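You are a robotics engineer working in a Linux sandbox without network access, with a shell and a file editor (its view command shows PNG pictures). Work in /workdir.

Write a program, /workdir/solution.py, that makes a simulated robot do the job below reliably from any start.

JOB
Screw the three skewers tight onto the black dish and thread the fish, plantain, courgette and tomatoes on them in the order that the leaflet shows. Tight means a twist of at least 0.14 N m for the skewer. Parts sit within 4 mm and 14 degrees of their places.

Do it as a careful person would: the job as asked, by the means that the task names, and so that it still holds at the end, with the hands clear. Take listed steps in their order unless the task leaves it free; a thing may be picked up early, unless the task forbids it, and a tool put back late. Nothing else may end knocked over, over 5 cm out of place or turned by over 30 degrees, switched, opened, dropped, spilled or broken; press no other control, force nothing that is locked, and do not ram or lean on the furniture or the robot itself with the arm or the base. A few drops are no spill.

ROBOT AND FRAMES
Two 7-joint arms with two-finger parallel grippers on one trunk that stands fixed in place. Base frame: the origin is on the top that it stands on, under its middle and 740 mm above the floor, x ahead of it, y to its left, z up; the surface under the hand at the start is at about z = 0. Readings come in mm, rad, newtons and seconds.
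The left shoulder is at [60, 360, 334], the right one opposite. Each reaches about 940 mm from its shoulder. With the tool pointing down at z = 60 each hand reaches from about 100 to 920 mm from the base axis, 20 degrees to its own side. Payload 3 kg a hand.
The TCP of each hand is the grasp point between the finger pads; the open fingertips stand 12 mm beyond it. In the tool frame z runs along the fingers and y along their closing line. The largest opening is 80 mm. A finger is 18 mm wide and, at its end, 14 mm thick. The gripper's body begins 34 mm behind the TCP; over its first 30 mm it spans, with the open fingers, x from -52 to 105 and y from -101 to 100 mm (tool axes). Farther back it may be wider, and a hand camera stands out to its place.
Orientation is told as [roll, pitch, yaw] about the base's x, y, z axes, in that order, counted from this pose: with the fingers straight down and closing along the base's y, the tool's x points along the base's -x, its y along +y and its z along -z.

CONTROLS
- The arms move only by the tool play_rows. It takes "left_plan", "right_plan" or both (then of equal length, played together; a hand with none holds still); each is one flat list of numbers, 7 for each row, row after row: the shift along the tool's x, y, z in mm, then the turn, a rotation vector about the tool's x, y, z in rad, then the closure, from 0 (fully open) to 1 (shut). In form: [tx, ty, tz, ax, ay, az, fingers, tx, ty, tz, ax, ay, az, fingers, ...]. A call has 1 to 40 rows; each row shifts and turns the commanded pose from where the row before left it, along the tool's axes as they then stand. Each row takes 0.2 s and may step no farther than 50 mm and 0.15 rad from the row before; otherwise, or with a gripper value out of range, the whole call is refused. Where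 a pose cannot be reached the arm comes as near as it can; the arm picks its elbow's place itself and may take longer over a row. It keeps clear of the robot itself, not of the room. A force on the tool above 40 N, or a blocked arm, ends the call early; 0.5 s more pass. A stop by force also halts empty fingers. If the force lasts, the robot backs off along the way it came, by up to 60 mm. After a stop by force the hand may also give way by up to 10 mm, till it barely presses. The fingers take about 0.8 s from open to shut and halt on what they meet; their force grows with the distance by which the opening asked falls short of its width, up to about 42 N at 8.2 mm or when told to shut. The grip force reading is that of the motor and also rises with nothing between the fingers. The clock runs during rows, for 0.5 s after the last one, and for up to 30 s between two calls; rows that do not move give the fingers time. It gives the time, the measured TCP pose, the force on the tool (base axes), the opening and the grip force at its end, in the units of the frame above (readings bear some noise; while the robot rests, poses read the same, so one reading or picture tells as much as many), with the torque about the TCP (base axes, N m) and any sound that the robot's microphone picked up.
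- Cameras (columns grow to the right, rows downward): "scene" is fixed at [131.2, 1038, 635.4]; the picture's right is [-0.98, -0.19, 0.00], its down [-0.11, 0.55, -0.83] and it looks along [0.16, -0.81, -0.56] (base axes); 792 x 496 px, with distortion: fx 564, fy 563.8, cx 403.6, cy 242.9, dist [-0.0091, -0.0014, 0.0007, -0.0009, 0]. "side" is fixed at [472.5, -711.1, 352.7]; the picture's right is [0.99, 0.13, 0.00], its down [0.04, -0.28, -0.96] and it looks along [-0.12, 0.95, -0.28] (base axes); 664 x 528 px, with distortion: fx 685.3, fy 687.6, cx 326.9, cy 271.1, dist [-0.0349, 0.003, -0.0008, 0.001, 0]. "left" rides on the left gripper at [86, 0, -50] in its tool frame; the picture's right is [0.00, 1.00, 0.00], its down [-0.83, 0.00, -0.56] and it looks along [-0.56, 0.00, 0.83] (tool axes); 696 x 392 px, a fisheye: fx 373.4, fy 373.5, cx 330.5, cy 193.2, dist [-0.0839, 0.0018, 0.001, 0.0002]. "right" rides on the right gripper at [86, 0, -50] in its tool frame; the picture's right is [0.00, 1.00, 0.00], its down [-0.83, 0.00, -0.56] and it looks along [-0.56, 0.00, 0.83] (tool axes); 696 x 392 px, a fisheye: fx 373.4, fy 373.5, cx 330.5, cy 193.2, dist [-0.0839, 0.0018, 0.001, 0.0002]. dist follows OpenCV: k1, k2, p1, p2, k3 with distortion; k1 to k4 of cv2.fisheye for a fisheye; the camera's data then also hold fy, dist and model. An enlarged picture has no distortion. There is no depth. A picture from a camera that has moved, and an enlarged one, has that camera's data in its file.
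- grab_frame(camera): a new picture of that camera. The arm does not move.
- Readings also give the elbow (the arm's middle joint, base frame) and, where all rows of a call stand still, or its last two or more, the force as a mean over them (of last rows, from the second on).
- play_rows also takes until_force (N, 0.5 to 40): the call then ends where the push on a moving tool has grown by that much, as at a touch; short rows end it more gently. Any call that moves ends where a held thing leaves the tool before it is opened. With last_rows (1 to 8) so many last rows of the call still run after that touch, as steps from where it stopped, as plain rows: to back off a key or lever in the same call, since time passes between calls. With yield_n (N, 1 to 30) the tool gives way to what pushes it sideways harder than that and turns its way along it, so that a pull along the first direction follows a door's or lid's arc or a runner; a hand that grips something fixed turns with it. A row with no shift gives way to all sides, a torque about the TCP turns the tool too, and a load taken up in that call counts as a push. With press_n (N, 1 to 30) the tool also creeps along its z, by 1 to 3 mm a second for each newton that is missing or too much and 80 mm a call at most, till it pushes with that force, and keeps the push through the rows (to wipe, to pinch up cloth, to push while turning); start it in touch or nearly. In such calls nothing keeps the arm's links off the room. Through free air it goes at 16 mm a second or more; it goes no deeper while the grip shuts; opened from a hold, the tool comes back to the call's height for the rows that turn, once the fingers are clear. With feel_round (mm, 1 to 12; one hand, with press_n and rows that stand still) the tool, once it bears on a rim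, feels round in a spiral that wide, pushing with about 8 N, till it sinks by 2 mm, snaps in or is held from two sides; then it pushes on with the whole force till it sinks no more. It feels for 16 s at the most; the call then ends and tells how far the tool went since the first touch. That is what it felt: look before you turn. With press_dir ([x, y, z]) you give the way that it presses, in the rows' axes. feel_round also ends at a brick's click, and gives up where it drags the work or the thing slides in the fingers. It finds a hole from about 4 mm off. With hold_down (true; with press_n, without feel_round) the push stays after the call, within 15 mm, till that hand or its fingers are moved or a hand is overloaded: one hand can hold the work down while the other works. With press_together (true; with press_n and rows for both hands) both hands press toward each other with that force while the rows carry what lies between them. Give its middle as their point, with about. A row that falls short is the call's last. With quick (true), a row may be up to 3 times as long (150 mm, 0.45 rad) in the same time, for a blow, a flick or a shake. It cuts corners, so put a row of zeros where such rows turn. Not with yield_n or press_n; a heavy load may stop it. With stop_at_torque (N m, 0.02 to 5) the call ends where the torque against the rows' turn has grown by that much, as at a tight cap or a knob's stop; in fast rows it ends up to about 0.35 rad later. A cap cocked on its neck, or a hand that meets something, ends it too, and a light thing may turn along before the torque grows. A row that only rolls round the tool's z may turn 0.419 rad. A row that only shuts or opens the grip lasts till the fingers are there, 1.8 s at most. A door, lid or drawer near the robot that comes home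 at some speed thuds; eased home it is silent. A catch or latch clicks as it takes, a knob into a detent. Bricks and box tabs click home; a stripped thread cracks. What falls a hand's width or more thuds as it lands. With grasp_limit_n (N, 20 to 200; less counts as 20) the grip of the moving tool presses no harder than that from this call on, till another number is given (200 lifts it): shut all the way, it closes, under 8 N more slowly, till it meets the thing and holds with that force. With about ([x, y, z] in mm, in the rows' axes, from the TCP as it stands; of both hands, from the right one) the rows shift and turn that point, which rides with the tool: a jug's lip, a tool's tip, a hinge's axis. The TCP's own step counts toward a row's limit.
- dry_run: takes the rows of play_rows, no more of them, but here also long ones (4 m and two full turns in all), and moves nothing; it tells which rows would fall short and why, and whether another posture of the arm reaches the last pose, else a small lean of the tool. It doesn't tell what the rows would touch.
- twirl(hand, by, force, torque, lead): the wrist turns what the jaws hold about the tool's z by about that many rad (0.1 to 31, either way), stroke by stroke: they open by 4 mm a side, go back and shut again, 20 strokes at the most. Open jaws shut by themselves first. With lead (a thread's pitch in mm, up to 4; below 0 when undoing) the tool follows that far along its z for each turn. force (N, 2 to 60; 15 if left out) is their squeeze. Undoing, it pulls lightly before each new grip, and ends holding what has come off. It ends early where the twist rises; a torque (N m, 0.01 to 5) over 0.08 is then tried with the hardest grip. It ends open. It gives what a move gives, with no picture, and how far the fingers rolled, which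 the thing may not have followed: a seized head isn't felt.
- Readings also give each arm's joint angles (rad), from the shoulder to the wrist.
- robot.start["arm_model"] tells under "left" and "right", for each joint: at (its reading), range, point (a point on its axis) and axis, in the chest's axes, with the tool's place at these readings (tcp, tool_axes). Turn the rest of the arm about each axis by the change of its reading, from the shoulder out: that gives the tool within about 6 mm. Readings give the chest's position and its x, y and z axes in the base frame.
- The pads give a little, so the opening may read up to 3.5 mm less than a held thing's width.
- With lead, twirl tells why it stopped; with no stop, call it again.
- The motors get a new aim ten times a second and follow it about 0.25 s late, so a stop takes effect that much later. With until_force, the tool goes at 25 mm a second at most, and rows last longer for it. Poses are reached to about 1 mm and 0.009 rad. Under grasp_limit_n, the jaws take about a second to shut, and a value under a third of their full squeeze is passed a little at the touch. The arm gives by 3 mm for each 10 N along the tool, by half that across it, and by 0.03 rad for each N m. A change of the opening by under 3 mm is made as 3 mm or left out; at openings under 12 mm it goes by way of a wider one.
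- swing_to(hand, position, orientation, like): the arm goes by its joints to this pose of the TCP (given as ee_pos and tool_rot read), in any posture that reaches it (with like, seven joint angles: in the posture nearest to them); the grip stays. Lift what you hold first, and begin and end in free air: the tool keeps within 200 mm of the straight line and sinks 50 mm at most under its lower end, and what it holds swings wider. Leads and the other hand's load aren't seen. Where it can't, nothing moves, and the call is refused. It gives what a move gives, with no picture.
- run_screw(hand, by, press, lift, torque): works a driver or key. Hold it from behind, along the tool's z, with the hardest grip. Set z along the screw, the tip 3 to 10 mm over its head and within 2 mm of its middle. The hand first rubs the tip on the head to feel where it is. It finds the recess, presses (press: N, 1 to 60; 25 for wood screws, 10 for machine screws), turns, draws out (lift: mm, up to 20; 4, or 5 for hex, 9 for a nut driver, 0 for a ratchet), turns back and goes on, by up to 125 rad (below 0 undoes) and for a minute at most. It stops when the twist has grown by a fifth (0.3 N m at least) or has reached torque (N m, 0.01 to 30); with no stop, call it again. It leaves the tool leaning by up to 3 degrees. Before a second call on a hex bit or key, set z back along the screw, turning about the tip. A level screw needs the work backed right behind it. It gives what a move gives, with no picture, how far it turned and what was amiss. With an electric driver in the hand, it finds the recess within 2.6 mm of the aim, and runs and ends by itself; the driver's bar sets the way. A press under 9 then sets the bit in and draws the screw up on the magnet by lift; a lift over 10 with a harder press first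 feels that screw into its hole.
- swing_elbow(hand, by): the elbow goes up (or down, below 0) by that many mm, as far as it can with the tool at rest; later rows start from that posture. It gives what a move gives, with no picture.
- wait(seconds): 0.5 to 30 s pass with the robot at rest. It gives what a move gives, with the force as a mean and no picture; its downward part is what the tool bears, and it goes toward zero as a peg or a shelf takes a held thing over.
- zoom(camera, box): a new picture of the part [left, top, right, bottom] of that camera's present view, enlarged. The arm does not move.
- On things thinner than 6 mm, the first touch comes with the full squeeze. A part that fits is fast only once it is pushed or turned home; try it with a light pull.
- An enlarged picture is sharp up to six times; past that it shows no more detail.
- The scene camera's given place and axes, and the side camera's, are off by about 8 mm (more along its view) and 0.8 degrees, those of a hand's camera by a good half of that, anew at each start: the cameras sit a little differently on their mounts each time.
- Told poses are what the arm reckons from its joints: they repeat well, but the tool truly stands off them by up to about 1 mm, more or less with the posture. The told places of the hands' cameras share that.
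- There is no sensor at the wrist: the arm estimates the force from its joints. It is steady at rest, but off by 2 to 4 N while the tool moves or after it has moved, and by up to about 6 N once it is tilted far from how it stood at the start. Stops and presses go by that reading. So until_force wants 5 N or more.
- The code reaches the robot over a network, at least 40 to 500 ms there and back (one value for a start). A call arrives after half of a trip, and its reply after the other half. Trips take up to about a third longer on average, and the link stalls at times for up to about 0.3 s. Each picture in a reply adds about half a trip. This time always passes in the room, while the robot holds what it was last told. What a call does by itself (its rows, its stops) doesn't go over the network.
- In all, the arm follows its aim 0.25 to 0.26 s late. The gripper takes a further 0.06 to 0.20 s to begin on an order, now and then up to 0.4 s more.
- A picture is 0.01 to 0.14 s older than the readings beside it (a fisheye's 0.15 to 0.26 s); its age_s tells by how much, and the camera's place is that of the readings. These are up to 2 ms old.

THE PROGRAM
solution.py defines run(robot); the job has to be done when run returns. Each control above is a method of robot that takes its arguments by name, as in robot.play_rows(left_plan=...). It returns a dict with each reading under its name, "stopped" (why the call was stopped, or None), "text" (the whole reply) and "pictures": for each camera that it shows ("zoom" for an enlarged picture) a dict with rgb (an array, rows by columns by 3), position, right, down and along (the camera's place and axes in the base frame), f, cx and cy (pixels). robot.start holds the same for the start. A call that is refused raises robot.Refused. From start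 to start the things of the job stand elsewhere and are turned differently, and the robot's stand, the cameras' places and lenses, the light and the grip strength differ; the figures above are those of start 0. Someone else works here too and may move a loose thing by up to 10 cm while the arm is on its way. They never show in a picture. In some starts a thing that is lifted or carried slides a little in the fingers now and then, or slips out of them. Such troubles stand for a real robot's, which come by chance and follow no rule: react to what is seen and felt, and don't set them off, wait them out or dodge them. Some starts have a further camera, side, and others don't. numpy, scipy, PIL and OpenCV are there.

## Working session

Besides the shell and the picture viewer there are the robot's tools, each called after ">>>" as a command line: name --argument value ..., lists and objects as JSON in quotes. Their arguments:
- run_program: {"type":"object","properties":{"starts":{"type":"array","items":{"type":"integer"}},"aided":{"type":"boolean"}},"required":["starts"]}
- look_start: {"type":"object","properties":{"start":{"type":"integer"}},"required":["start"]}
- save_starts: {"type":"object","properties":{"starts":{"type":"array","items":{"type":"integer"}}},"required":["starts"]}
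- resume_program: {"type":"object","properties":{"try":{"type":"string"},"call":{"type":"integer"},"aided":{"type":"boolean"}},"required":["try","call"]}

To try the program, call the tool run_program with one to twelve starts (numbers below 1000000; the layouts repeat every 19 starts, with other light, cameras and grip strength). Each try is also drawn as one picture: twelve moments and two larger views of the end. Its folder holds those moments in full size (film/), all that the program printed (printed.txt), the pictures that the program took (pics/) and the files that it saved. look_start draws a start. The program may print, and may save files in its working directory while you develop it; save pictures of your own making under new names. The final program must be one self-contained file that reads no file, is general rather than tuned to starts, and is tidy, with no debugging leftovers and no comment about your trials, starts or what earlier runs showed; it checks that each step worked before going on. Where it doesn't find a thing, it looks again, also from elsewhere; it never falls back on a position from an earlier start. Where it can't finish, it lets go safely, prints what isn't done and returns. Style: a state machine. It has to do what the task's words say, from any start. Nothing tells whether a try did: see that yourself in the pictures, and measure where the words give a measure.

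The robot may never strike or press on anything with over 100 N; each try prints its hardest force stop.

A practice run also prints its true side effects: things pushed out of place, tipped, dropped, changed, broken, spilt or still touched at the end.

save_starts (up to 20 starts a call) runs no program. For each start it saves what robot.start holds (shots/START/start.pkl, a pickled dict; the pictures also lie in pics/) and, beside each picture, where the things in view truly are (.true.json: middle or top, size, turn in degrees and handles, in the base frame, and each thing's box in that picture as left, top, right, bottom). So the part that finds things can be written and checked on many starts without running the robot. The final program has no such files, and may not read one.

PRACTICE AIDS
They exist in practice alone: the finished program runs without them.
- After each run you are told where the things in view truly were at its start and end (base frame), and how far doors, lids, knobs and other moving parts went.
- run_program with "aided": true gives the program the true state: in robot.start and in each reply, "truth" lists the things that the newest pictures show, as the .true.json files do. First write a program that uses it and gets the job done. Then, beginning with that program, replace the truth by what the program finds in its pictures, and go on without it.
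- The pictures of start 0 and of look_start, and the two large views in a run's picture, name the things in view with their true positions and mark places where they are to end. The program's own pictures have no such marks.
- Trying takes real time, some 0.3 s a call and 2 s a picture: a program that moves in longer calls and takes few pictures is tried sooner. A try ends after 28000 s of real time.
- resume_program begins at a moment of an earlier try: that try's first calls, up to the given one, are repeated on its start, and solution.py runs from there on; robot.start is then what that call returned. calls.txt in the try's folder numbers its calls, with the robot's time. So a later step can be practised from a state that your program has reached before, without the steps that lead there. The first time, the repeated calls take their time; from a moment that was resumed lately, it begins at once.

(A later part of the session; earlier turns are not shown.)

View /workdir/tmp/a.png

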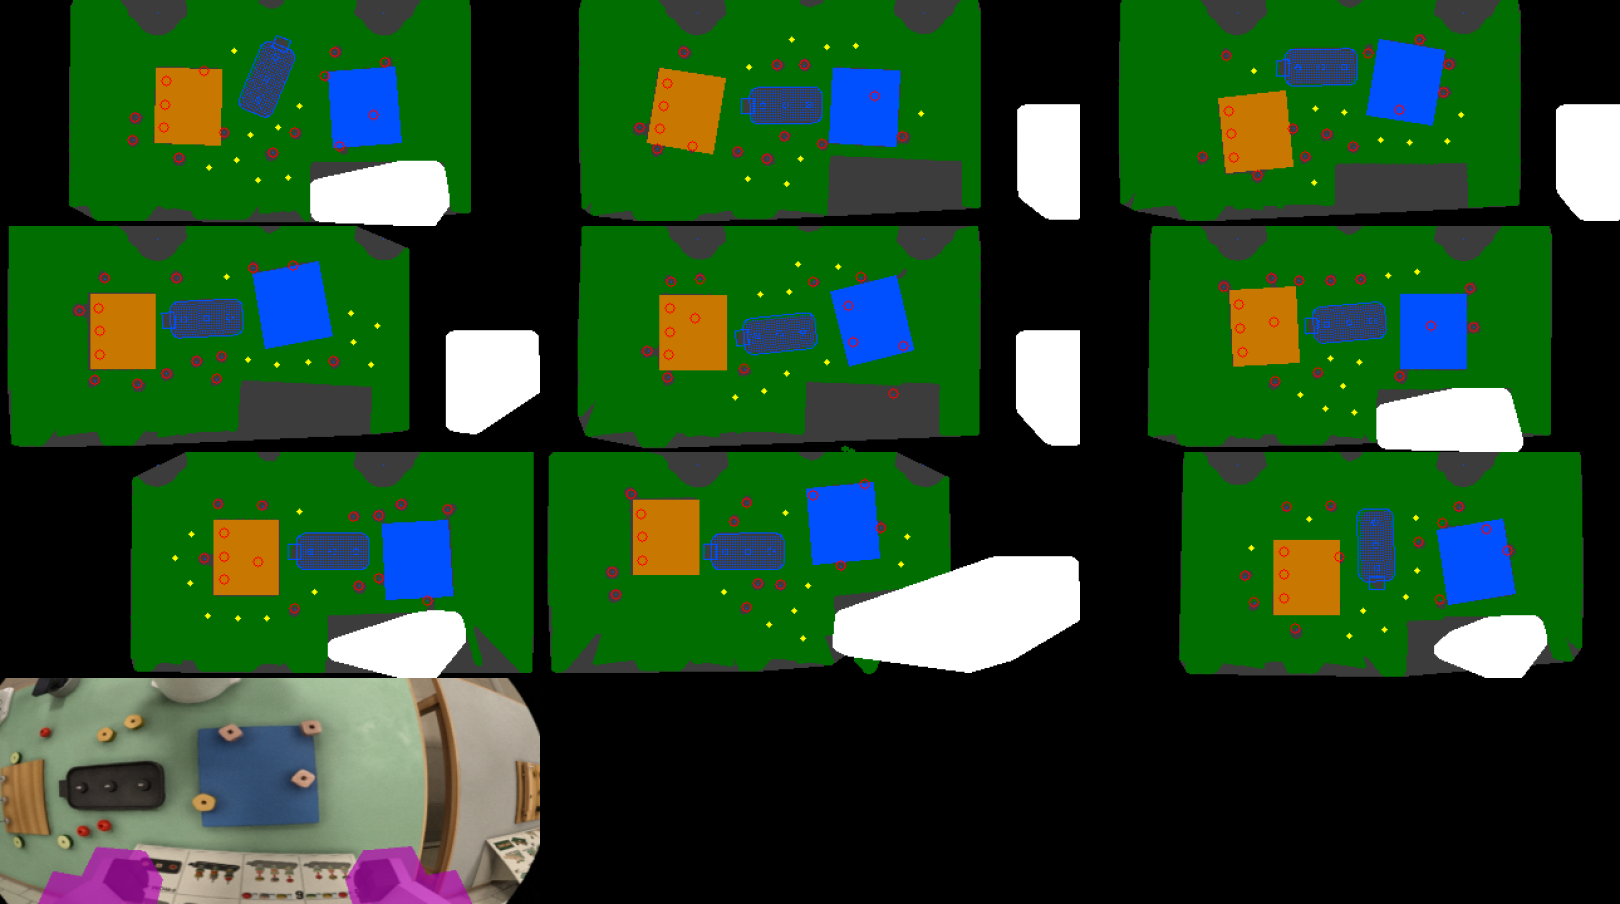

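```bash
cd /workdir; ls; wc -l src/*.py; cat src/a_base.py src/c_colour.py src/c_view.py
```

```text
__pycache__
lib0.py
pics
runs
shots
solution.py
src
start0
tmp
   85 src/a_base.py
   36 src/c_colour.py
   94 src/c_view.py
  130 src/d_things.py
  143 src/e_arm.py
  258 src/f_scene.py
  184 src/g_plan.py
  930 total
import itertools

import cv2
import numpy as np
from scipy import ndimage
from scipy.spatial.transform import Rotation

UP = np.array([0.0, 0.0, 1.0])
AROUND = np.linspace(0, 2 * np.pi, 40, endpoint=False)
TOOL_DOWN = np.diag([-1.0, 1.0, -1.0])
ELBOW_UP = (0, 1, 3, 4, 5, 6)  # the joints that move; the third stays at 0
DRAWN_IN = (-0.45, 0, 2.35, 0, 1.24)  # joints 2 to 6 with the hand high and near the shoulder


def turn(axis, angle):
    """Rotation matrix about a unit axis, or about 'x', 'y' or 'z'."""
    x, y, z = np.eye(3)["xyz".index(axis)] if isinstance(axis, str) else axis
    k = np.array([[0, -z, y], [z, 0, -x], [-y, x, 0]])
    return np.eye(3) + np.sin(angle) * k + (1 - np.cos(angle)) * k @ k


def rotvec(R):
    return cv2.Rodrigues(np.ascontiguousarray(R))[0].ravel()


def from_rotvec(v):
    return cv2.Rodrigues(np.array(v, float))[0]


def unit(v):
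    return np.asarray(v, float) / np.linalg.norm(v)


def hand_axes(yaw, lean=0.0, roll=0.0):
    """Tool axes with the fingers down; a lean above 0 raises the camera's side."""
    return turn("z", yaw) @ turn("x", roll) @ turn("y", lean) @ TOOL_DOWN


class Kinematics:
    """One arm's joints, from the model that the robot tells."""

    def __init__(self, model, chest):
        self.at = np.array(model["at"])
        self.low, self.high = np.array(model["range"]).T
        self.points = np.array(model["point"]) + chest
        self.axes = np.array([unit(a) for a in model["axis"]])
        self.tcp = np.array(model["tcp"]) + chest
        self.tool = Rotation.from_matrix(np.array(model["tool_axes"]).T).as_matrix()
        self.shoulder = self.points[0]

    def forward(self, q):
        """The tool's place and axes, and each joint's point and axis."""
        R, t = np.eye(3), np.zeros(3)
        points, axes = np.empty((7, 3)), np.empty((7, 3))
        for i in range(7):
            points[i], axes[i] = R @ self.points[i] + t, R @ self.axes[i]
            R = R @ from_rotvec(self.axes[i] * (q[i] - self.at[i]))
            t = points[i] - R @ self.points[i]
        return R @ self.tcp + t, R @ self.tool, points, axes

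    def solve(self, p, R, seed, free=range(7), margin=0.06):
        """Joint angles near the seed that reach the pose, or None."""
        q, free = np.array(seed, float), list(free)
        for _ in range(30):
            here, axes_now, points, axes = self.forward(q)
            error = np.r_[(p - here) / 300, rotvec(R @ axes_now.T)]
            if np.abs(error).max() < 2e-3:
                return q
            J = np.c_[np.cross(axes, here - points) / 300, axes].T[:, free]
            step = J.T @ np.linalg.solve(J @ J.T + 1e-3 * np.eye(6), error)
            q[free] += step * min(1, 0.5 / np.abs(step).max())
            q = np.clip(q, self.low + margin, self.high - margin)
        return None

    def posture(self, p, R):
        """The elbow-up joint angles for a pose, or None."""
        wrist = p - 210 * R[:, 2] - self.shoulder
        if not 170 < np.linalg.norm(wrist) < 790:
            return None
        seed = np.array([np.arctan2(wrist[1], wrist[0]) * self.axes[0, 2], 0.2, 0, 2.0, 0, 1.0, 0])
        left_over = rotvec(self.forward(seed)[1].T @ R)
        seed[6] = left_over[2] * np.sign(self.axes[6] @ self.tool[:, 2])
        middle = (self.low[6] + self.high[6]) / 2
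        seed[6] = (seed[6] - middle + np.pi) % (2 * np.pi) - np.pi + middle
        return self.solve(p, R, seed, free=ELBOW_UP, margin=0.12)
from a_base import *


def table_colour(rgb):
    """The mean colour of the green table in a wide picture."""
    r, g, b = pixels = rgb[::3, ::3].reshape(-1, 3).T.astype(float)
    return np.median(pixels[:, (g > 1.08 * r) & (g > 1.03 * b) & (g > 50)], axis=1)


def materials(rgb, table):
    """A mask for each material, from colours balanced so that the table is grey."""
    colour = cv2.GaussianBlur(rgb.astype(np.float32), (0, 0), 0.8) / np.float32(table) + 0.02
    light = colour.sum(axis=2)
    red, blue = (colour[..., 0] - colour[..., 1]) / light, colour[..., 2] / light
    light = light / np.percentile(light[::4, ::4], 75)
    lit, glaring = light > 0.12, rgb[..., :2].min(axis=2) > 235
    orange = lit & (red > 0.09) & (red < 0.33) & (blue < 0.26) & (blue < 0.37 - 0.6 * red)
    olive = lit & (blue < 0.22) & (blue < 0.31 - 0.87 * red)
    pale = (red > 0.03) & (red < 0.09) & (blue > 0.21) & (blue < 0.305 + 0.03 * glaring) & (light > 0.6)
    pink = lit & (red > 0.04) & (red < 0.3) & (blue > 0.281 - 0.2 * red) & (blue < 0.4)
    neutral = (red > 0.03) & (red < 0.14) & (abs(blue - 0.335) < 0.065)
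    return {
        "table": lit & (abs(red) < 0.03) & (abs(blue - 0.325) < 0.035),
        "blue": lit & (blue > 0.42),
        "black": neutral & (light < 0.5) | (light < 0.18),
        "grey": neutral & (red < 0.11) & (blue > 0.275 + 0.3 * red) & (light > 0.5),
        "orange": orange & ~olive,
        "olive": olive & (red > 0.05),
        "pale": pale,
        "pink": pink & (red > 0.1) & (light > 0.45),
        "tomato": lit & (red > 0.3) & (blue > 0.26 - 0.45 * red),
        "plantain": orange | lit & (red > 0) & (red < 0.33) & (blue < 0.26),
        "courgette": pale | lit & (red < 0.1) & (blue < 0.285 - 0.2 * red),
        "fish": pink,
        "skewer": neutral & (red < 0.11) & (blue > 0.275 + 0.3 * red) & (light > 0.5),
    }
from c_colour import *


class View:
    """A hand camera's picture, placed by the measured error of its mount."""

    def __init__(self, picture, tool, mount, table):
        self.rgb = picture["rgb"]
        self.masks = materials(self.rgb, table)
        self.told_eye = np.array(picture["position"], float)
        self.told_axes = np.column_stack([picture[k] for k in ("right", "down", "along")])
        self.focal = np.array([picture["f"], picture.get("fy", picture["f"])])
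        self.middle = np.array([picture["cx"], picture["cy"]])
        self.fisheye = np.array(picture["dist"]) if picture.get("model") == "fisheye" else None
        self.tool = tool
        self.place(mount)

    def place(self, mount):
        self.eye = self.told_eye + self.tool @ mount[:3]
        self.axes = from_rotvec(self.tool @ mount[3:]) @ self.told_axes

    def pixels(self, points):
        local = (np.reshape(points, (-1, 3)) - self.eye) @ self.axes
        if self.fisheye is None:
            return local[:, :2] / np.maximum(local[:, 2:], 1) * self.focal + self.middle
        off = np.linalg.norm(local[:, :2], axis=1, keepdims=True) + 1e-9
        angle = np.minimum(np.arctan2(off, local[:, 2:]), 1.45)
        bent = angle * np.polyval(np.r_[self.fisheye[::-1], 1], angle**2)
        return local[:, :2] / off * bent * self.focal + self.middle

    def local_rays(self, pixels):
        flat = (np.reshape(pixels, (-1, 2)) - self.middle) / self.focal
        if self.fisheye is not None:
            flat = cv2.fisheye.undistortPoints(flat[None], np.eye(3), self.fisheye)[0]
        rays = np.c_[flat, np.ones(len(flat))]
        return rays / np.linalg.norm(rays, axis=1, keepdims=True)

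    def scale(self, point):
        """Pixels for each mm at a point."""
        return self.focal[0] / np.linalg.norm(point - self.eye)

    def circle(self, point, radius):
        """The mask of a ball round a point."""
        ahead = unit(point - self.eye)
        side = unit(np.cross(ahead, self.axes[:, 1]))
        rim = point + radius * (np.outer(np.cos(AROUND), side) + np.outer(np.sin(AROUND), np.cross(ahead, side)))
        return self.cover(rim)

    def cover(self, points):
        """The mask of the convex hull of some points."""
        mask = np.zeros(self.rgb.shape[:2], np.uint8)
        return cv2.fillConvexPoly(mask, cv2.convexHull(np.int32(self.pixels(points).round())), 1) > 0

    def sample(self, mask, points):
        """The mask's values where the points show; False for those out of the picture or seen too flatly."""
        points = np.reshape(points, (-1, 3))
        u, v = self.pixels(points).round().astype(int).T
        offsets = points - self.eye
        steep = offsets[:, 2] < -0.55 * np.linalg.norm(offsets, axis=1)
        shown = steep & (u >= 0) & (v >= 0) & (u < mask.shape[1]) & (v < mask.shape[0])
        return shown & mask[v * shown, u * shown]

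    def at_height(self, pixels, z):
        rays = self.local_rays(pixels) @ self.axes.T
        return self.eye + rays * (z - self.eye[2]) / np.minimum(rays[:, 2:], -0.05)


class Outline:
    """The rim of a patch in a view, to be compared with a convex body."""

    def __init__(self, view, patch, trusted, most=140):
        rows, cols = np.nonzero((patch[:, 1:] != patch[:, :-1]) & trusted[:, 1:])
        across = np.c_[cols + 0.5, rows]
        rows, cols = np.nonzero((patch[1:] != patch[:-1]) & trusted[1:])
        pixels = np.r_[across, np.c_[cols, rows + 0.5]]
        self.pixels = pixels[np.random.default_rng(0).permutation(len(pixels))[:most]]
        self.view = view
        if not len(pixels):
            return
        rays = view.local_rays(self.pixels)
        ahead = unit(rays.mean(axis=0))
        side = unit(np.cross([0, 1, 0], ahead))
        self.facing = np.column_stack([side, np.cross(ahead, side), ahead])
        rays = rays @ self.facing
        self.flat = rays[:, :2] / rays[:, 2:]

    def misfit(self, vertices):
        """How many mm each point of the rim lies outside the body's silhouette."""
        local = (vertices - self.view.eye) @ (self.view.axes @ self.facing)
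        flat = local[:, :2] / local[:, 2:]
        hull = flat[cv2.convexHull(np.float32(flat * 1000), returnPoints=False)[:, 0]]
        edges = np.roll(hull, -1, axis=0) - hull
        normals = edges[:, ::-1] * [1, -1] / (np.linalg.norm(edges, axis=1, keepdims=True) + 1e-12)
        return (self.flat @ normals.T - (hull * normals).sum(axis=1)).max(axis=1) * local[:, 2].mean()
```

```bash
cd /workdir; cat src/d_things.py src/e_arm.py
```

```text
from c_view import *
from c_colour import *



def ring(radius, z):
    return np.column_stack([radius * np.cos(AROUND), radius * np.sin(AROUND), np.full(len(AROUND), z)])


def barrel(*levels):
    """A body that is the same upside down, from (radius, z) of its upper half."""
    return np.vstack([ring(radius, side * z) for radius, z in levels for side in (1, -1)])


class Kind:
    """A sort of food. Its hole runs along its own z; skin or a corner marks its own -y."""

    def __init__(self, name, height, width, body, seed, face=None, corners=0):
        self.name, self.height, self.width, self.body = name, height, width, body
        self.seed, self.face, self.corners = seed, face, corners
        self.reach = np.linalg.norm(body, axis=1).max()


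SQUARE = 18.35 - 1.73 * np.cos(4 * AROUND) + 0.2 * np.cos(8 * AROUND)
PENTAGON = 19.6 + 0.65 * np.cos(5 * (AROUND + np.pi / 2))
BALL = [(15.9 * np.cos(a), 17.0 * np.sin(a)) for a in np.linspace(0.07, 0.965, 7)]
FISH = Kind("fish", 25, 34, barrel((SQUARE, 11), (SQUARE - 0.8, 12.5)), "pink", corners=4)
PLANTAIN = Kind("plantain", 21, 42, barrel((PENTAGON, 9.5), (PENTAGON - 1, 10.5)), "orange", PENTAGON - 1.2, 5)
COURGETTE = Kind("courgette", 17, 43, barrel((20.9, 7.5), (20, 8.5)), "pale", 19.8)
TOMATO = Kind("tomato", 28, 33, barrel(*BALL), "tomato")
SKEWER = Kind("skewer", 0, 5, ring(11.5, 0), "grey")  # seen by the top of its nut
KINDS = (FISH, PLANTAIN, COURGETTE, TOMATO)


def fit(misfit, start, spread, widths=(4, 3, 2, 1.5, 1, 0.7, 0.7, 0.7)):
    """The numbers, within about their spread of the start, that leave the least misfit."""
    start, spread = np.array(start, float), np.array(spread, float)
    x = start.copy()
    for width in widths:
        errors = misfit(x)
        J = np.column_stack([misfit(x + step) - errors for step in np.diag(spread * 0.02)]) / 0.02
        weighted = J.T / (1 + (errors / width) ** 2) / width**2
        pull = weighted @ errors + (x - start) / spread
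        x -= spread * np.linalg.solve(weighted @ J + np.eye(len(x)), pull)
    return x


def agreement(errors):
    """From 0 to 1: the share of the errors that are well under a millimetre."""
    return np.mean(1 / (1 + (errors / 0.8) ** 2))


def disc(size):
    size = int(size) // 2 * 2 + 1
    return cv2.getStructuringElement(cv2.MORPH_ELLIPSE, (size, size))


def patches(mask, thinnest):
    """The labels, areas and middles of a mask's patches, without what is thinner than given."""
    mask = cv2.morphologyEx(mask.astype(np.uint8), cv2.MORPH_OPEN, disc(max(thinnest, 3)))
    _, labels, stats, middles = cv2.connectedComponentsWithStats(mask)
    return labels, stats[1:, cv2.CC_STAT_AREA], middles[1:]


class Glimpse:
    """What one view shows of a piece: its outline, its cut face and its hole."""

    def __init__(self, view, kind, near, within=9):
        self.view, self.kind = view, kind
        scale = view.scale(near)
        inside = view.circle(near, kind.reach + within)
        seed = (patches(view.masks[kind.seed] & inside, 2.5 * scale)[0] > 0)
        labels = patches(view.masks[kind.name] & inside, 1.5 * scale)[0]
        patch = ndimage.binary_fill_holes(np.isin(labels, labels[seed & (labels > 0)]))
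        trusted = view.circle(near, kind.reach + within - 1)
        self.outline = Outline(view, patch, trusted)
        self.found = patch.sum() > 250 * scale**2 and len(self.outline.pixels) > 40
        self.face = self.hole = None
        if not self.found:
            return
        if kind in (FISH, TOMATO):
            self.hole = self.find_hole(patch, scale)
        elif kind.face is not None and seed.sum() > 300 * scale**2:
            self.face = Outline(view, ndimage.binary_fill_holes(seed), trusted)

    def find_hole(self, patch, scale):
        red = cv2.GaussianBlur(self.view.rgb[..., 0].astype(np.float32), (0, 0), 0.6 * scale)
        lid = cv2.morphologyEx(red * patch, cv2.MORPH_CLOSE, np.ones((int(11 * scale) // 2 * 2 + 1,) * 2))
        depth = (1 - red / (lid + 1)) * cv2.erode(patch.astype(np.uint8), disc(3 * scale))
        if depth.max() < 0.4:
            return None
        labels = ndimage.label(depth > 0.7 * depth.max())[0]
        pixel = ndimage.center_of_mass(labels == labels.flat[depth.argmax()])[::-1]
        return self.view.axes @ self.view.local_rays(pixel)[0]

    def misfit(self, centre, axes):
        kind, sight = self.kind, self.view.eye - centre
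        errors = [self.outline.misfit(kind.body @ axes.T + centre)]
        side = 1 if sight @ axes[:, 2] > 0 else -1
        if self.face:
            errors.append(self.face.misfit(ring(kind.face, side * kind.height / 2) @ axes.T + centre))
        if self.hole is not None:
            mouth = side * (kind.height / 2 - 3) * axes[:, 2]
            errors.append(np.repeat(np.cross(mouth - sight, self.hole) * 0.4, 12))
        return np.concatenate(errors)


def crossing(lines):
    """The point nearest to some lines, each given by a point and a direction."""
    across = [np.eye(3) - np.outer(way, way) for _, way in lines]
    return np.linalg.solve(sum(across), sum(a @ point for a, (point, _) in zip(across, lines)))


def fit_piece(glimpses):
    """A piece's centre and axes from two or more glimpses, and how well they agree."""
    kind = glimpses[0].kind
    middle = crossing([(g.view.eye, g.view.axes @ g.outline.facing[:, 2]) for g in glimpses])

    def misfit(x, axes):
        return np.concatenate([g.misfit(x[:3], from_rotvec(x[3:]) @ axes) for g in glimpses])

    spins = np.arange(4) * np.pi / 2 / kind.corners if kind.corners else [0]
    tilts = [(0, 0)] + [(tilt, way) for tilt in (0.45, 1.0, np.pi / 2) for way in AROUND[::4]]
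    trials = [turn("z", way) @ turn("y", tilt) @ turn("z", spin) for tilt, way in tilts for spin in spins]
    start = np.r_[middle, 0, 0, 0]
    trials.sort(key=lambda axes: np.log1p((misfit(start, axes) / 2) ** 2).sum())
    fits = [(fit(lambda x: misfit(x, axes), start, [5, 5, 5, 0.3, 0.3, 0.3]), axes) for axes in trials[:4]]
    x, axes = max(fits, key=lambda f: agreement(misfit(*f)))
    turned = from_rotvec(x[3:]) @ axes
    return x[:3], turned if turned[2, 2] > 0 else turned @ turn("y", np.pi), agreement(misfit(x, axes))
from d_things import *

CAMERA = np.array([86.0, 0.0, -50.0])
CAMERA_SIGHT = unit([-0.56, 0.0, 0.83])
HAND_BOXES = [
    [(-21, -102, -46), (21, 102, -34)],  # palm
    [(-32, -103, -105), (32, 103, -44)],  # body
    [(-53, -45, -95), (-28, 45, -50)],  # box behind the body
    [(69, -14, -73), (106, 14, -34)],  # camera
    [(25, -6, -98), (75, 6, -60)],  # camera stalk
    [(-52, -52, -275), (52, 52, -105)],  # wrist
]
CORNERS = np.array(list(itertools.product((0, 1), repeat=3)))


class Trouble(Exception):
    """A step did not go as it should."""


def finger_boxes(opening):
    """The low and high corners of the fingers' parts, in the tool's frame."""
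    inner = opening / 2
    one = np.array([[(-9.5, inner, -12), (9.5, inner + 14.5, 12)], [(-11, inner, -34), (11, inner + 27, -8)]])
    return np.r_[one, np.sort(one * [1, -1, 1], axis=1)]


def hand_boxes(opening):
    return np.r_[finger_boxes(opening), HAND_BOXES]


def corners(boxes):
    return boxes[:, :1] + CORNERS * (boxes[:, 1:] - boxes[:, :1])


class Arm:
    """One arm with its gripper and camera."""

    def __init__(self, robot, side):
        self.robot, self.side = robot, side
        self.outward = 1 if side == "left" else -1
        self.joints = Kinematics(robot.start["arm_model"][side], np.array(robot.start["chest position"]))
        self.reading = robot.start
        self.aim = self.pose()
        self.closure = 0.0
        self.settled = False
        self.parked = False
        self.mount = np.zeros(6)
        self.swell = 0.0
        self.table = None

    def read(self, name):
        return np.array(self.reading[f"{self.side}_{name}"], float)

    def pose(self):
        return self.read("ee_pos"), Rotation.from_euler("xyz", self.read("tool_rot")).as_matrix() @ TOOL_DOWN

    def call(self, control, **arguments):
        """Runs a control of the robot, and tells why it was stopped, if it was."""
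        self.reading = getattr(self.robot, control)(**arguments)
        self.settled = control == "wait"
        if self.reading["stopped"] or control == "twirl" or "press_n" in arguments:
            self.aim = self.pose()
        return self.reading["stopped"]

    def plan(self, rows):
        return {f"{self.side}_plan": [float(x) for row in rows for x in (*row, self.closure)]}

    def rows_to(self, p, R, step):
        start, axes = self.aim
        turning = rotvec(axes.T @ R)
        count = min(40, int(max(np.linalg.norm(p - start) / step, np.linalg.norm(turning) * 4 / step)) + 1)
        stages = [axes @ from_rotvec(turning * i / count) for i in range(count)]
        return [np.r_[(p - start) @ stage, turning] / count for stage in stages]

    def can_move(self, p, R):
        return "every row is in reach" in self.robot.dry_run(**self.plan(self.rows_to(p, R, 40)))["text"]

    def feel(self, p, R, step=3, **options):
        """Goes straight toward a pose, and tells why it stopped short, if it did."""
        plan = self.plan(self.rows_to(p, R, step))
        self.aim = np.array(p, float), R
        return self.call("play_rows", **plan, **options)

    def move(self, p, R, step=35):
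        stopped = self.feel(p, R, step)
        if stopped or np.linalg.norm(self.pose()[0] - p) > 6:
            self.aim = self.pose()
            raise Trouble(stopped or "the arm fell short of its aim")

    def rise(self, height, step=35):
        p, R = self.aim
        if p[2] < height - 1:
            self.move(np.r_[p[:2], height], R, step)

    def swing(self, p, R, posture):
        """Goes by the joints to a pose; False where the robot knows no way there."""
        orientation = Rotation.from_matrix(R @ TOOL_DOWN).as_euler("xyz")
        try:
            stopped = self.call(
                "swing_to", hand=self.side, position=p.tolist(), orientation=orientation.tolist(), like=posture.tolist()
            )
        except self.robot.Refused:
            return False
        self.parked = False
        if stopped:
            raise Trouble(stopped)
        self.aim = p, R
        return True

    def open(self, opening):
        if abs(self.closure - (1 - opening / 80)) > 0.01:
            self.closure = 1 - opening / 80
            self.call("play_rows", **self.plan(np.zeros((1, 6))))

    def shut(self, force):
        """Grips, and gives the opening that is left."""
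        self.closure = 1.0
        self.call("play_rows", **self.plan(np.zeros((3, 6))), grasp_limit_n=force)
        return float(self.read("opening"))

    def picture(self):
        if not self.settled:
            self.call("wait", seconds=0.5)
        picture = self.robot.grab_frame(camera=self.side)["pictures"][self.side]
        if self.table is None:
            self.table = table_colour(picture["rgb"])
        return self.view(picture)

    def enlarged(self, wide, point, radius):
        """A close view round a point that the present wide view shows."""
        height, width = wide.rgb.shape[:2]
        middle = np.clip(wide.pixels(point)[0], 12, [width - 12, height - 12])
        half = max(radius * wide.scale(point), 20)
        extent = np.minimum(half, np.minimum(middle, [width, height] - middle))
        box = [int(x) for x in (*(middle - extent), *(middle + extent))]
        return self.view(self.robot.zoom(camera=self.side, box=box)["pictures"]["zoom"])

    def view(self, picture):
        p, R = self.pose()
        view = View(picture, R, self.mount, self.table)
        padded = finger_boxes(self.read("opening")) + [[-3], [3]]
        view.open = ~np.any([view.cover(p + box @ R.T) for box in corners(padded)], axis=0)
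        return view
```

```bash
cd /workdir; cat src/f_scene.py; cat tmp/t6.py
```

```text
from e_arm import *

WALL = 750.0
BOARD_TOP = 12.0
STUD_SPACING = 73.5
STUD_TOP = 29.0
NUT_HEIGHT = 18.5
NUT_TOP = 36.5
ROD_LENGTH = 126.5
CELL = 4
FLOOR = np.moveaxis(np.mgrid[20:740:CELL, -860:860:CELL], 0, -1).astype(float)


def rounded_box(length, width, radius, z):
    ways = np.linspace(0, 2 * np.pi, 28, endpoint=False) + np.pi / 28
    ways = np.column_stack([np.cos(ways), np.sin(ways)])
    flat = np.sign(ways) * (np.array([length, width]) / 2 - radius) + radius * ways / np.cos(np.pi / 28)
    return np.c_[flat, np.full(28, z)]


def along(outline, spacing):
    """Points all along a closed outline."""
    sides = zip(outline, np.roll(outline, -1, axis=0))
    return np.vstack([np.linspace(a, b, int(np.linalg.norm(b - a) / spacing) + 1, endpoint=False) for a, b in sides])


def balls(points, radius):
    points = np.reshape(points, (-1, 3))
    return np.c_[points, np.full(len(points), radius)]


def column(x, y, top, radius):
    return balls([(x, y, z) for z in np.arange(0, top, radius / 2)], radius)


DISH_BODY = np.r_[rounded_box(235, 120, 30, 17), rounded_box(229, 117, 27, 0)]
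DISH_TAB = np.r_[rounded_box(40, 49, 2, 16), rounded_box(40, 49, 2, 12)] + [121.5, 0, 0]
ROBOT_COLUMNS = np.r_[column(60, 360, 420, 80), column(60, -360, 420, 80), column(0, 0, 800, 50)]


class Thing:
    """A piece of food or a skewer. Its axes are None till it has been seen from near."""

    def __init__(self, kind, centre, axes=None):
        self.kind, self.centre, self.axes = kind, np.array(centre, float), axes
        self.failures = 0

    def balls(self):
        axes = np.eye(3) if self.axes is None else self.axes
        if self.kind is SKEWER:
            rod = np.outer(np.linspace(0, ROD_LENGTH - 2.5, 32), axes[:, 2])
            return np.r_[balls(self.centre + rod, 2.5), balls(self.centre + ring(8, -4)[::4] @ axes.T, 5)]
        if self.axes is None:
            return balls(self.centre, self.kind.reach + 3)
        return np.r_[balls(self.centre + self.kind.body @ axes.T, 1), balls(self.centre, self.kind.height / 2)]


class Dish:
    """The dish's middle and the way that its tab points."""

    def __init__(self, x, y, yaw):
        self.numbers = np.array([x, y, yaw])
        self.axes = turn("z", yaw)

    def place(self, points):
        return np.array(points, float) @ self.axes.T + [*self.numbers[:2], 0]

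    def stud(self, index, z):
        return self.place([(index - 1) * STUD_SPACING, 0, z])

    def outline(self, view, within):
        """The rim of the black patch, as far as it lies near where the dish's rim should."""
        grown, shrunk = (along(rounded_box(235 + 2 * d, 120 + 2 * d, 30, 12), 20) for d in (within, -within))
        band = view.cover(self.place(grown)) & ~view.cover(self.place(shrunk))
        labels, areas, _ = patches(view.masks["black"], 3)
        patch = np.isin(labels, 1 + np.flatnonzero(areas > 1000 * view.scale(self.stud(1, 0)) ** 2))
        return Outline(view, ndimage.binary_fill_holes(patch), band & view.open, 240)

    def misfit(self, outline, swell):
        """The swell is how many pixels the patch looks larger all round than it is."""
        errors = np.minimum(outline.misfit(self.place(DISH_BODY)), outline.misfit(self.place(DISH_TAB)))
        return errors - swell / outline.view.scale(self.stud(1, 0))

    def balls(self):
        rim = np.r_[along(rounded_box(230, 115, 28, 15), 4), along(DISH_TAB[:28], 4) - [0, 0, 2]]
        bottom = [(x, y, 2) for x in range(-104, 105, 8) for y in range(-48, 49, 8)]
        return np.r_[balls(self.place(rim), 2.5), balls(self.place(bottom), 4)]

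    def refitted(self, views, swell, within):
        """The dish as the views show it, and how well they agree on it."""
        outlines = [o for o in (self.outline(view, within) for view in views) if len(o.pixels) > 100]
        if not outlines:
            return self, 0.0

        def misfit(numbers):
            return np.concatenate([Dish(*numbers).misfit(outline, swell) for outline in outlines])

        numbers = fit(misfit, self.numbers, [8, 8, 0.08])
        return Dish(*numbers), agreement(misfit(numbers))


class Post:
    """One of the dish's studs with what stands on it."""

    def __init__(self, index, recipe):
        self.index, self.recipe = index, recipe
        self.has_skewer = self.screwed = self.tight = False
        self.threaded = 0

    def level(self, count):
        """The height of the top of so many pieces."""
        return NUT_TOP + sum(kind.height for kind in self.recipe[:count])

    def balls(self, dish):
        parts = [balls(dish.stud(self.index, 0) + ring(9, 13)[::4], 5), balls(dish.stud(self.index, 25), 4)]
        if self.has_skewer:
            parts.append(Thing(SKEWER, dish.stud(self.index, NUT_TOP + 4 * (not self.screwed))).balls())
        for n, kind in enumerate(self.recipe[: self.threaded]):
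            parts.append(Thing(kind, dish.stud(self.index, self.level(n) + kind.height / 2), dish.axes).balls())
        return np.vstack(parts)


def votes(views, names, z):
    """For each cell of the table, how many views show one of these materials at this height over it."""
    cells = np.c_[FLOOR.reshape(-1, 2), np.full(FLOOR.size // 2, z)]
    total = sum(view.sample(np.any([view.masks[n] for n in names], axis=0) & view.open, cells) * 1 for view in views)
    return total.reshape(FLOOR.shape[:2])


def largest(cells, thinnest):
    labels, areas, _ = patches(cells, thinnest / CELL)
    return labels == 1 + areas.argmax() if len(areas) else labels > 0


def rectangle(cells):
    return cv2.minAreaRect(np.float32(FLOOR[cells]))


class Scene:
    """What is known of the table and the things on it."""

    def __init__(self, recipes):
        self.posts = [Post(index, recipe) for index, recipe in enumerate(recipes)]
        self.dish = None
        self.loose = []
        self.furniture = ROBOT_COLUMNS
        self.table = self.bare = self.wood = self.leaflet = np.zeros(FLOOR.shape[:2], bool)

    def map_table(self, views):
        """Finds the bare table, the boards and the leaflet."""
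        self.bare = patches(votes(views, ["table"], 0) > 0, 5)[0] > 0
        others = votes(views, ["table", "black", "grey"], BOARD_TOP)
        boards = []
        for name in ("orange", "blue"):
            cells = ndimage.binary_fill_holes(votes(views, [name], BOARD_TOP) > others)
            cells = largest(cells & self.hull(largest(self.bare, 20)), 50)
            boards.append(self.hull(cells, box=True))
        self.wood = boards[0]
        self.table = self.hull(largest(self.bare, 20))
        covered = ~self.bare & ~np.any(boards, axis=0) & (votes(views, ["grey"], 0) > 0)
        self.leaflet = self.hull(largest(covered & (FLOOR[..., 0] > 350), 60))
        ramp = np.minimum(np.cumsum(self.leaflet, axis=0) * CELL * 2 - CELL, 280)
        tops = np.where(self.leaflet, ramp, BOARD_TOP - 1)
        cells = self.leaflet | np.any(boards, axis=0)
        self.furniture = np.r_[ROBOT_COLUMNS, balls(np.c_[FLOOR[cells], tops[cells]], 1.5)]

    @staticmethod
    def hull(cells, box=False):
        """The cells within the convex hull of some cells, or within the smallest rectangle round them."""
        points = np.int32(np.argwhere(cells)[:, ::-1])
        filled = np.zeros(cells.shape, np.uint8)
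        if len(points):
            outline = cv2.boxPoints(cv2.minAreaRect(points)).round() if box else cv2.convexHull(points)
            cv2.fillConvexPoly(filled, np.int32(outline), 1)
        return filled > 0

    @staticmethod
    def within(cells, point):
        i, j = np.round((point[:2] - FLOOR[0, 0]) / CELL).astype(int)
        return 0 <= i < cells.shape[0] and 0 <= j < cells.shape[1] and cells[i, j]

    def find_dish(self, views, swell=0.0):
        """The dish as the views show it anywhere on the table, or None."""
        black = votes(views, ["black"], 15) > votes(views, ["table", "blue"], 15)
        cells = largest(ndimage.binary_fill_holes(black & self.table & ~self.leaflet), 30)
        if cells.sum() * CELL**2 < 15000:
            return None
        middle, (length, width), degrees = rectangle(cells)
        yaw = np.radians(degrees + 90 * (width > length))
        guesses = [Dish(*(middle - 9 * turn("z", a)[:2, 0]), a) for a in (yaw, yaw + np.pi)]
        if self.dish:
            guesses = [max(guesses, key=lambda guess: guess.axes[:, 0] @ self.dish.axes[:, 0])]
        return max((guess.refitted(views, swell, 28) for guess in guesses), key=lambda found: found[1])[0]

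    def sightings(self, view, kind):
        """Where a wide view shows patches of the colour and size of a loose thing of this kind."""
        stacks = [self.dish.stud(p.index, z) for p in self.posts if p.threaded for z in range(45, 135, 15)]
        labels, areas, middles = patches(view.masks[kind.seed] & view.open, 3)
        places = []
        for label, (area, pixel) in enumerate(zip(areas, middles), 1):
            place = view.at_height(pixel, 30 if kind is SKEWER else 20)[0]
            sight, scale = unit(place - view.eye), view.scale(place)
            if not (sight[2] < -0.6 and kind.reach**2 * 0.35 < area / scale**2 < kind.reach**2 * 4.5):
                continue
            spread = np.linalg.norm(np.argwhere(labels == label)[:, ::-1] - pixel, axis=1).max() / scale
            allowed = self.wood if kind is SKEWER else self.table & ~self.leaflet
            threaded = any(np.linalg.norm(np.cross(point - view.eye, sight)) < 24 for point in stacks)
            if spread < kind.reach + 12 and self.within(allowed, place) and not threaded:
                places.append(place)
        return places

    def find_things(self, views):
        """Lists the loose things anew: of each kind as many as are still wanted, the most often seen."""
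        self.loose = []
        for kind in (SKEWER, *KINDS):
            seen = [(place, view.eye) for view in views for place in self.sightings(view, kind)]
            seen.sort(key=lambda pair: unit(pair[0] - pair[1])[2])
            groups = []
            for place, eye in seen:
                group = next((g for g in groups if np.linalg.norm(g[0] - place) < 25), None)
                groups.append([place]) if group is None else group.append(place)
            groups.sort(key=len, reverse=True)
            self.loose += [Thing(kind, group[0]) for group in groups[: self.wanted(kind)]]

    def wanted(self, kind):
        if kind is SKEWER:
            return sum(not post.has_skewer for post in self.posts)
        return sum(post.recipe[post.threaded :].count(kind) for post in self.posts)

    def follow(self, view):
        """Notes where a wide view shows that things have been moved; gives those that it shows."""
        shown = []
        for kind in (SKEWER, *KINDS):
            things = [thing for thing in self.loose if thing.kind is kind]
            places = self.sightings(view, kind) if things else []
            pairs = sorted(
                (np.linalg.norm((thing.centre - place)[:2]), i, j)
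                for (i, thing), (j, place) in itertools.product(enumerate(things), enumerate(places))
            )
            taken = []
            for distance, i, j in pairs:
                thing = things[i]
                if thing in shown or j in taken or distance > 140:
                    continue
                if distance > 15:
                    if not view.sample(view.open, thing.centre)[0]:
                        continue
                    thing.centre, thing.axes = places[j], None
                shown.append(thing)
                taken.append(j)
        return shown

    def obstacles(self, without=None):
        """Everything that a hand must keep off, as balls."""
        parts = [self.furniture] + [thing.balls() for thing in self.loose if thing is not without]
        if self.dish:
            parts += [self.dish.balls()] + [post.balls(self.dish) for post in self.posts if post is not without]
        return np.vstack(parts)
from t2 import views,glob,sheet,sys,CAL
from g_plan import *
import time
R3=((PLANTAIN,FISH,COURGETTE,TOMATO),)*3
N={'fish':FISH,'plan':PLANTAIN,'cour':COURGETTE,'cher':TOMATO,'skew':SKEWER}
def mk(s):
    v=View(s['pic'],s['R'],s['mount'],s['T']); padded=finger_boxes(80)+[[-3],[3]]
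    v.open=~np.any([v.cover(s['p']+b@s['R'].T) for b in corners(padded)],axis=0); return v
ims=[]
for r in sorted(glob.glob('runs/01[45]_*')):
    d=views(r); V=[mk(s) for s in d['shots'] if s['tag']=='survey']
    t0=time.time(); sc=Scene(R3); sc.map_table(V); sc.dish=sc.find_dish(V); sc.find_things(V)
    T=[t for t in d['truth'] if t['size'][0]<60]; e=[]
    for t in T:
        c=[np.linalg.norm(k.centre[:2]-t['centre'][:2]) for k in sc.loose if k.kind is N[t['name'][:4]]]
        e.append(min(c,default=999))
        if e[-1]>12: print('   miss',t['name'],t['centre'],round(e[-1]))
    print(r[-2:],'dish',(sc.dish.numbers-CAL[(r,'left')][:3]).round(2),len(sc.loose),'err',np.round(np.median(e),1),'t %.1f'%(time.time()-t0),len(sc.obstacles()))
    im=np.zeros(FLOOR.shape[:2]+(3,),np.uint8); im[sc.table]=60; im[sc.bare]=(0,110,0); im[sc.wood]=(200,120,0); im[sc.leaflet]=255
    for b in sc.obstacles():
        i,j=np.round((b[:2]-FLOOR[0,0])/CELL).astype(int)
        if 0<=i<im.shape[0] and not sc.wood[i,j] and not sc.leaflet[i,j]: im[i,j]=(0,80,255)
    for k in sc.loose: cv2.circle(im,tuple(int(a) for a in ((k.centre[:2]-FLOOR[0,0])/CELL)[::-1]),4,(255,0,0),1)
    for k in free_spots(sc,sc.obstacles()): cv2.circle(im,tuple(int(a) for a in ((k-FLOOR[0,0])/CELL)[::-1]),2,(255,255,0),-1)
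    ims.append(im)
ims[-1]=cv2.resize(np.where(V[0].open[...,None],V[0].rgb,V[0].rgb//3+np.uint8([120,0,120])),(430,180))
sheet(ims,3,540,'tmp/a.png')
```

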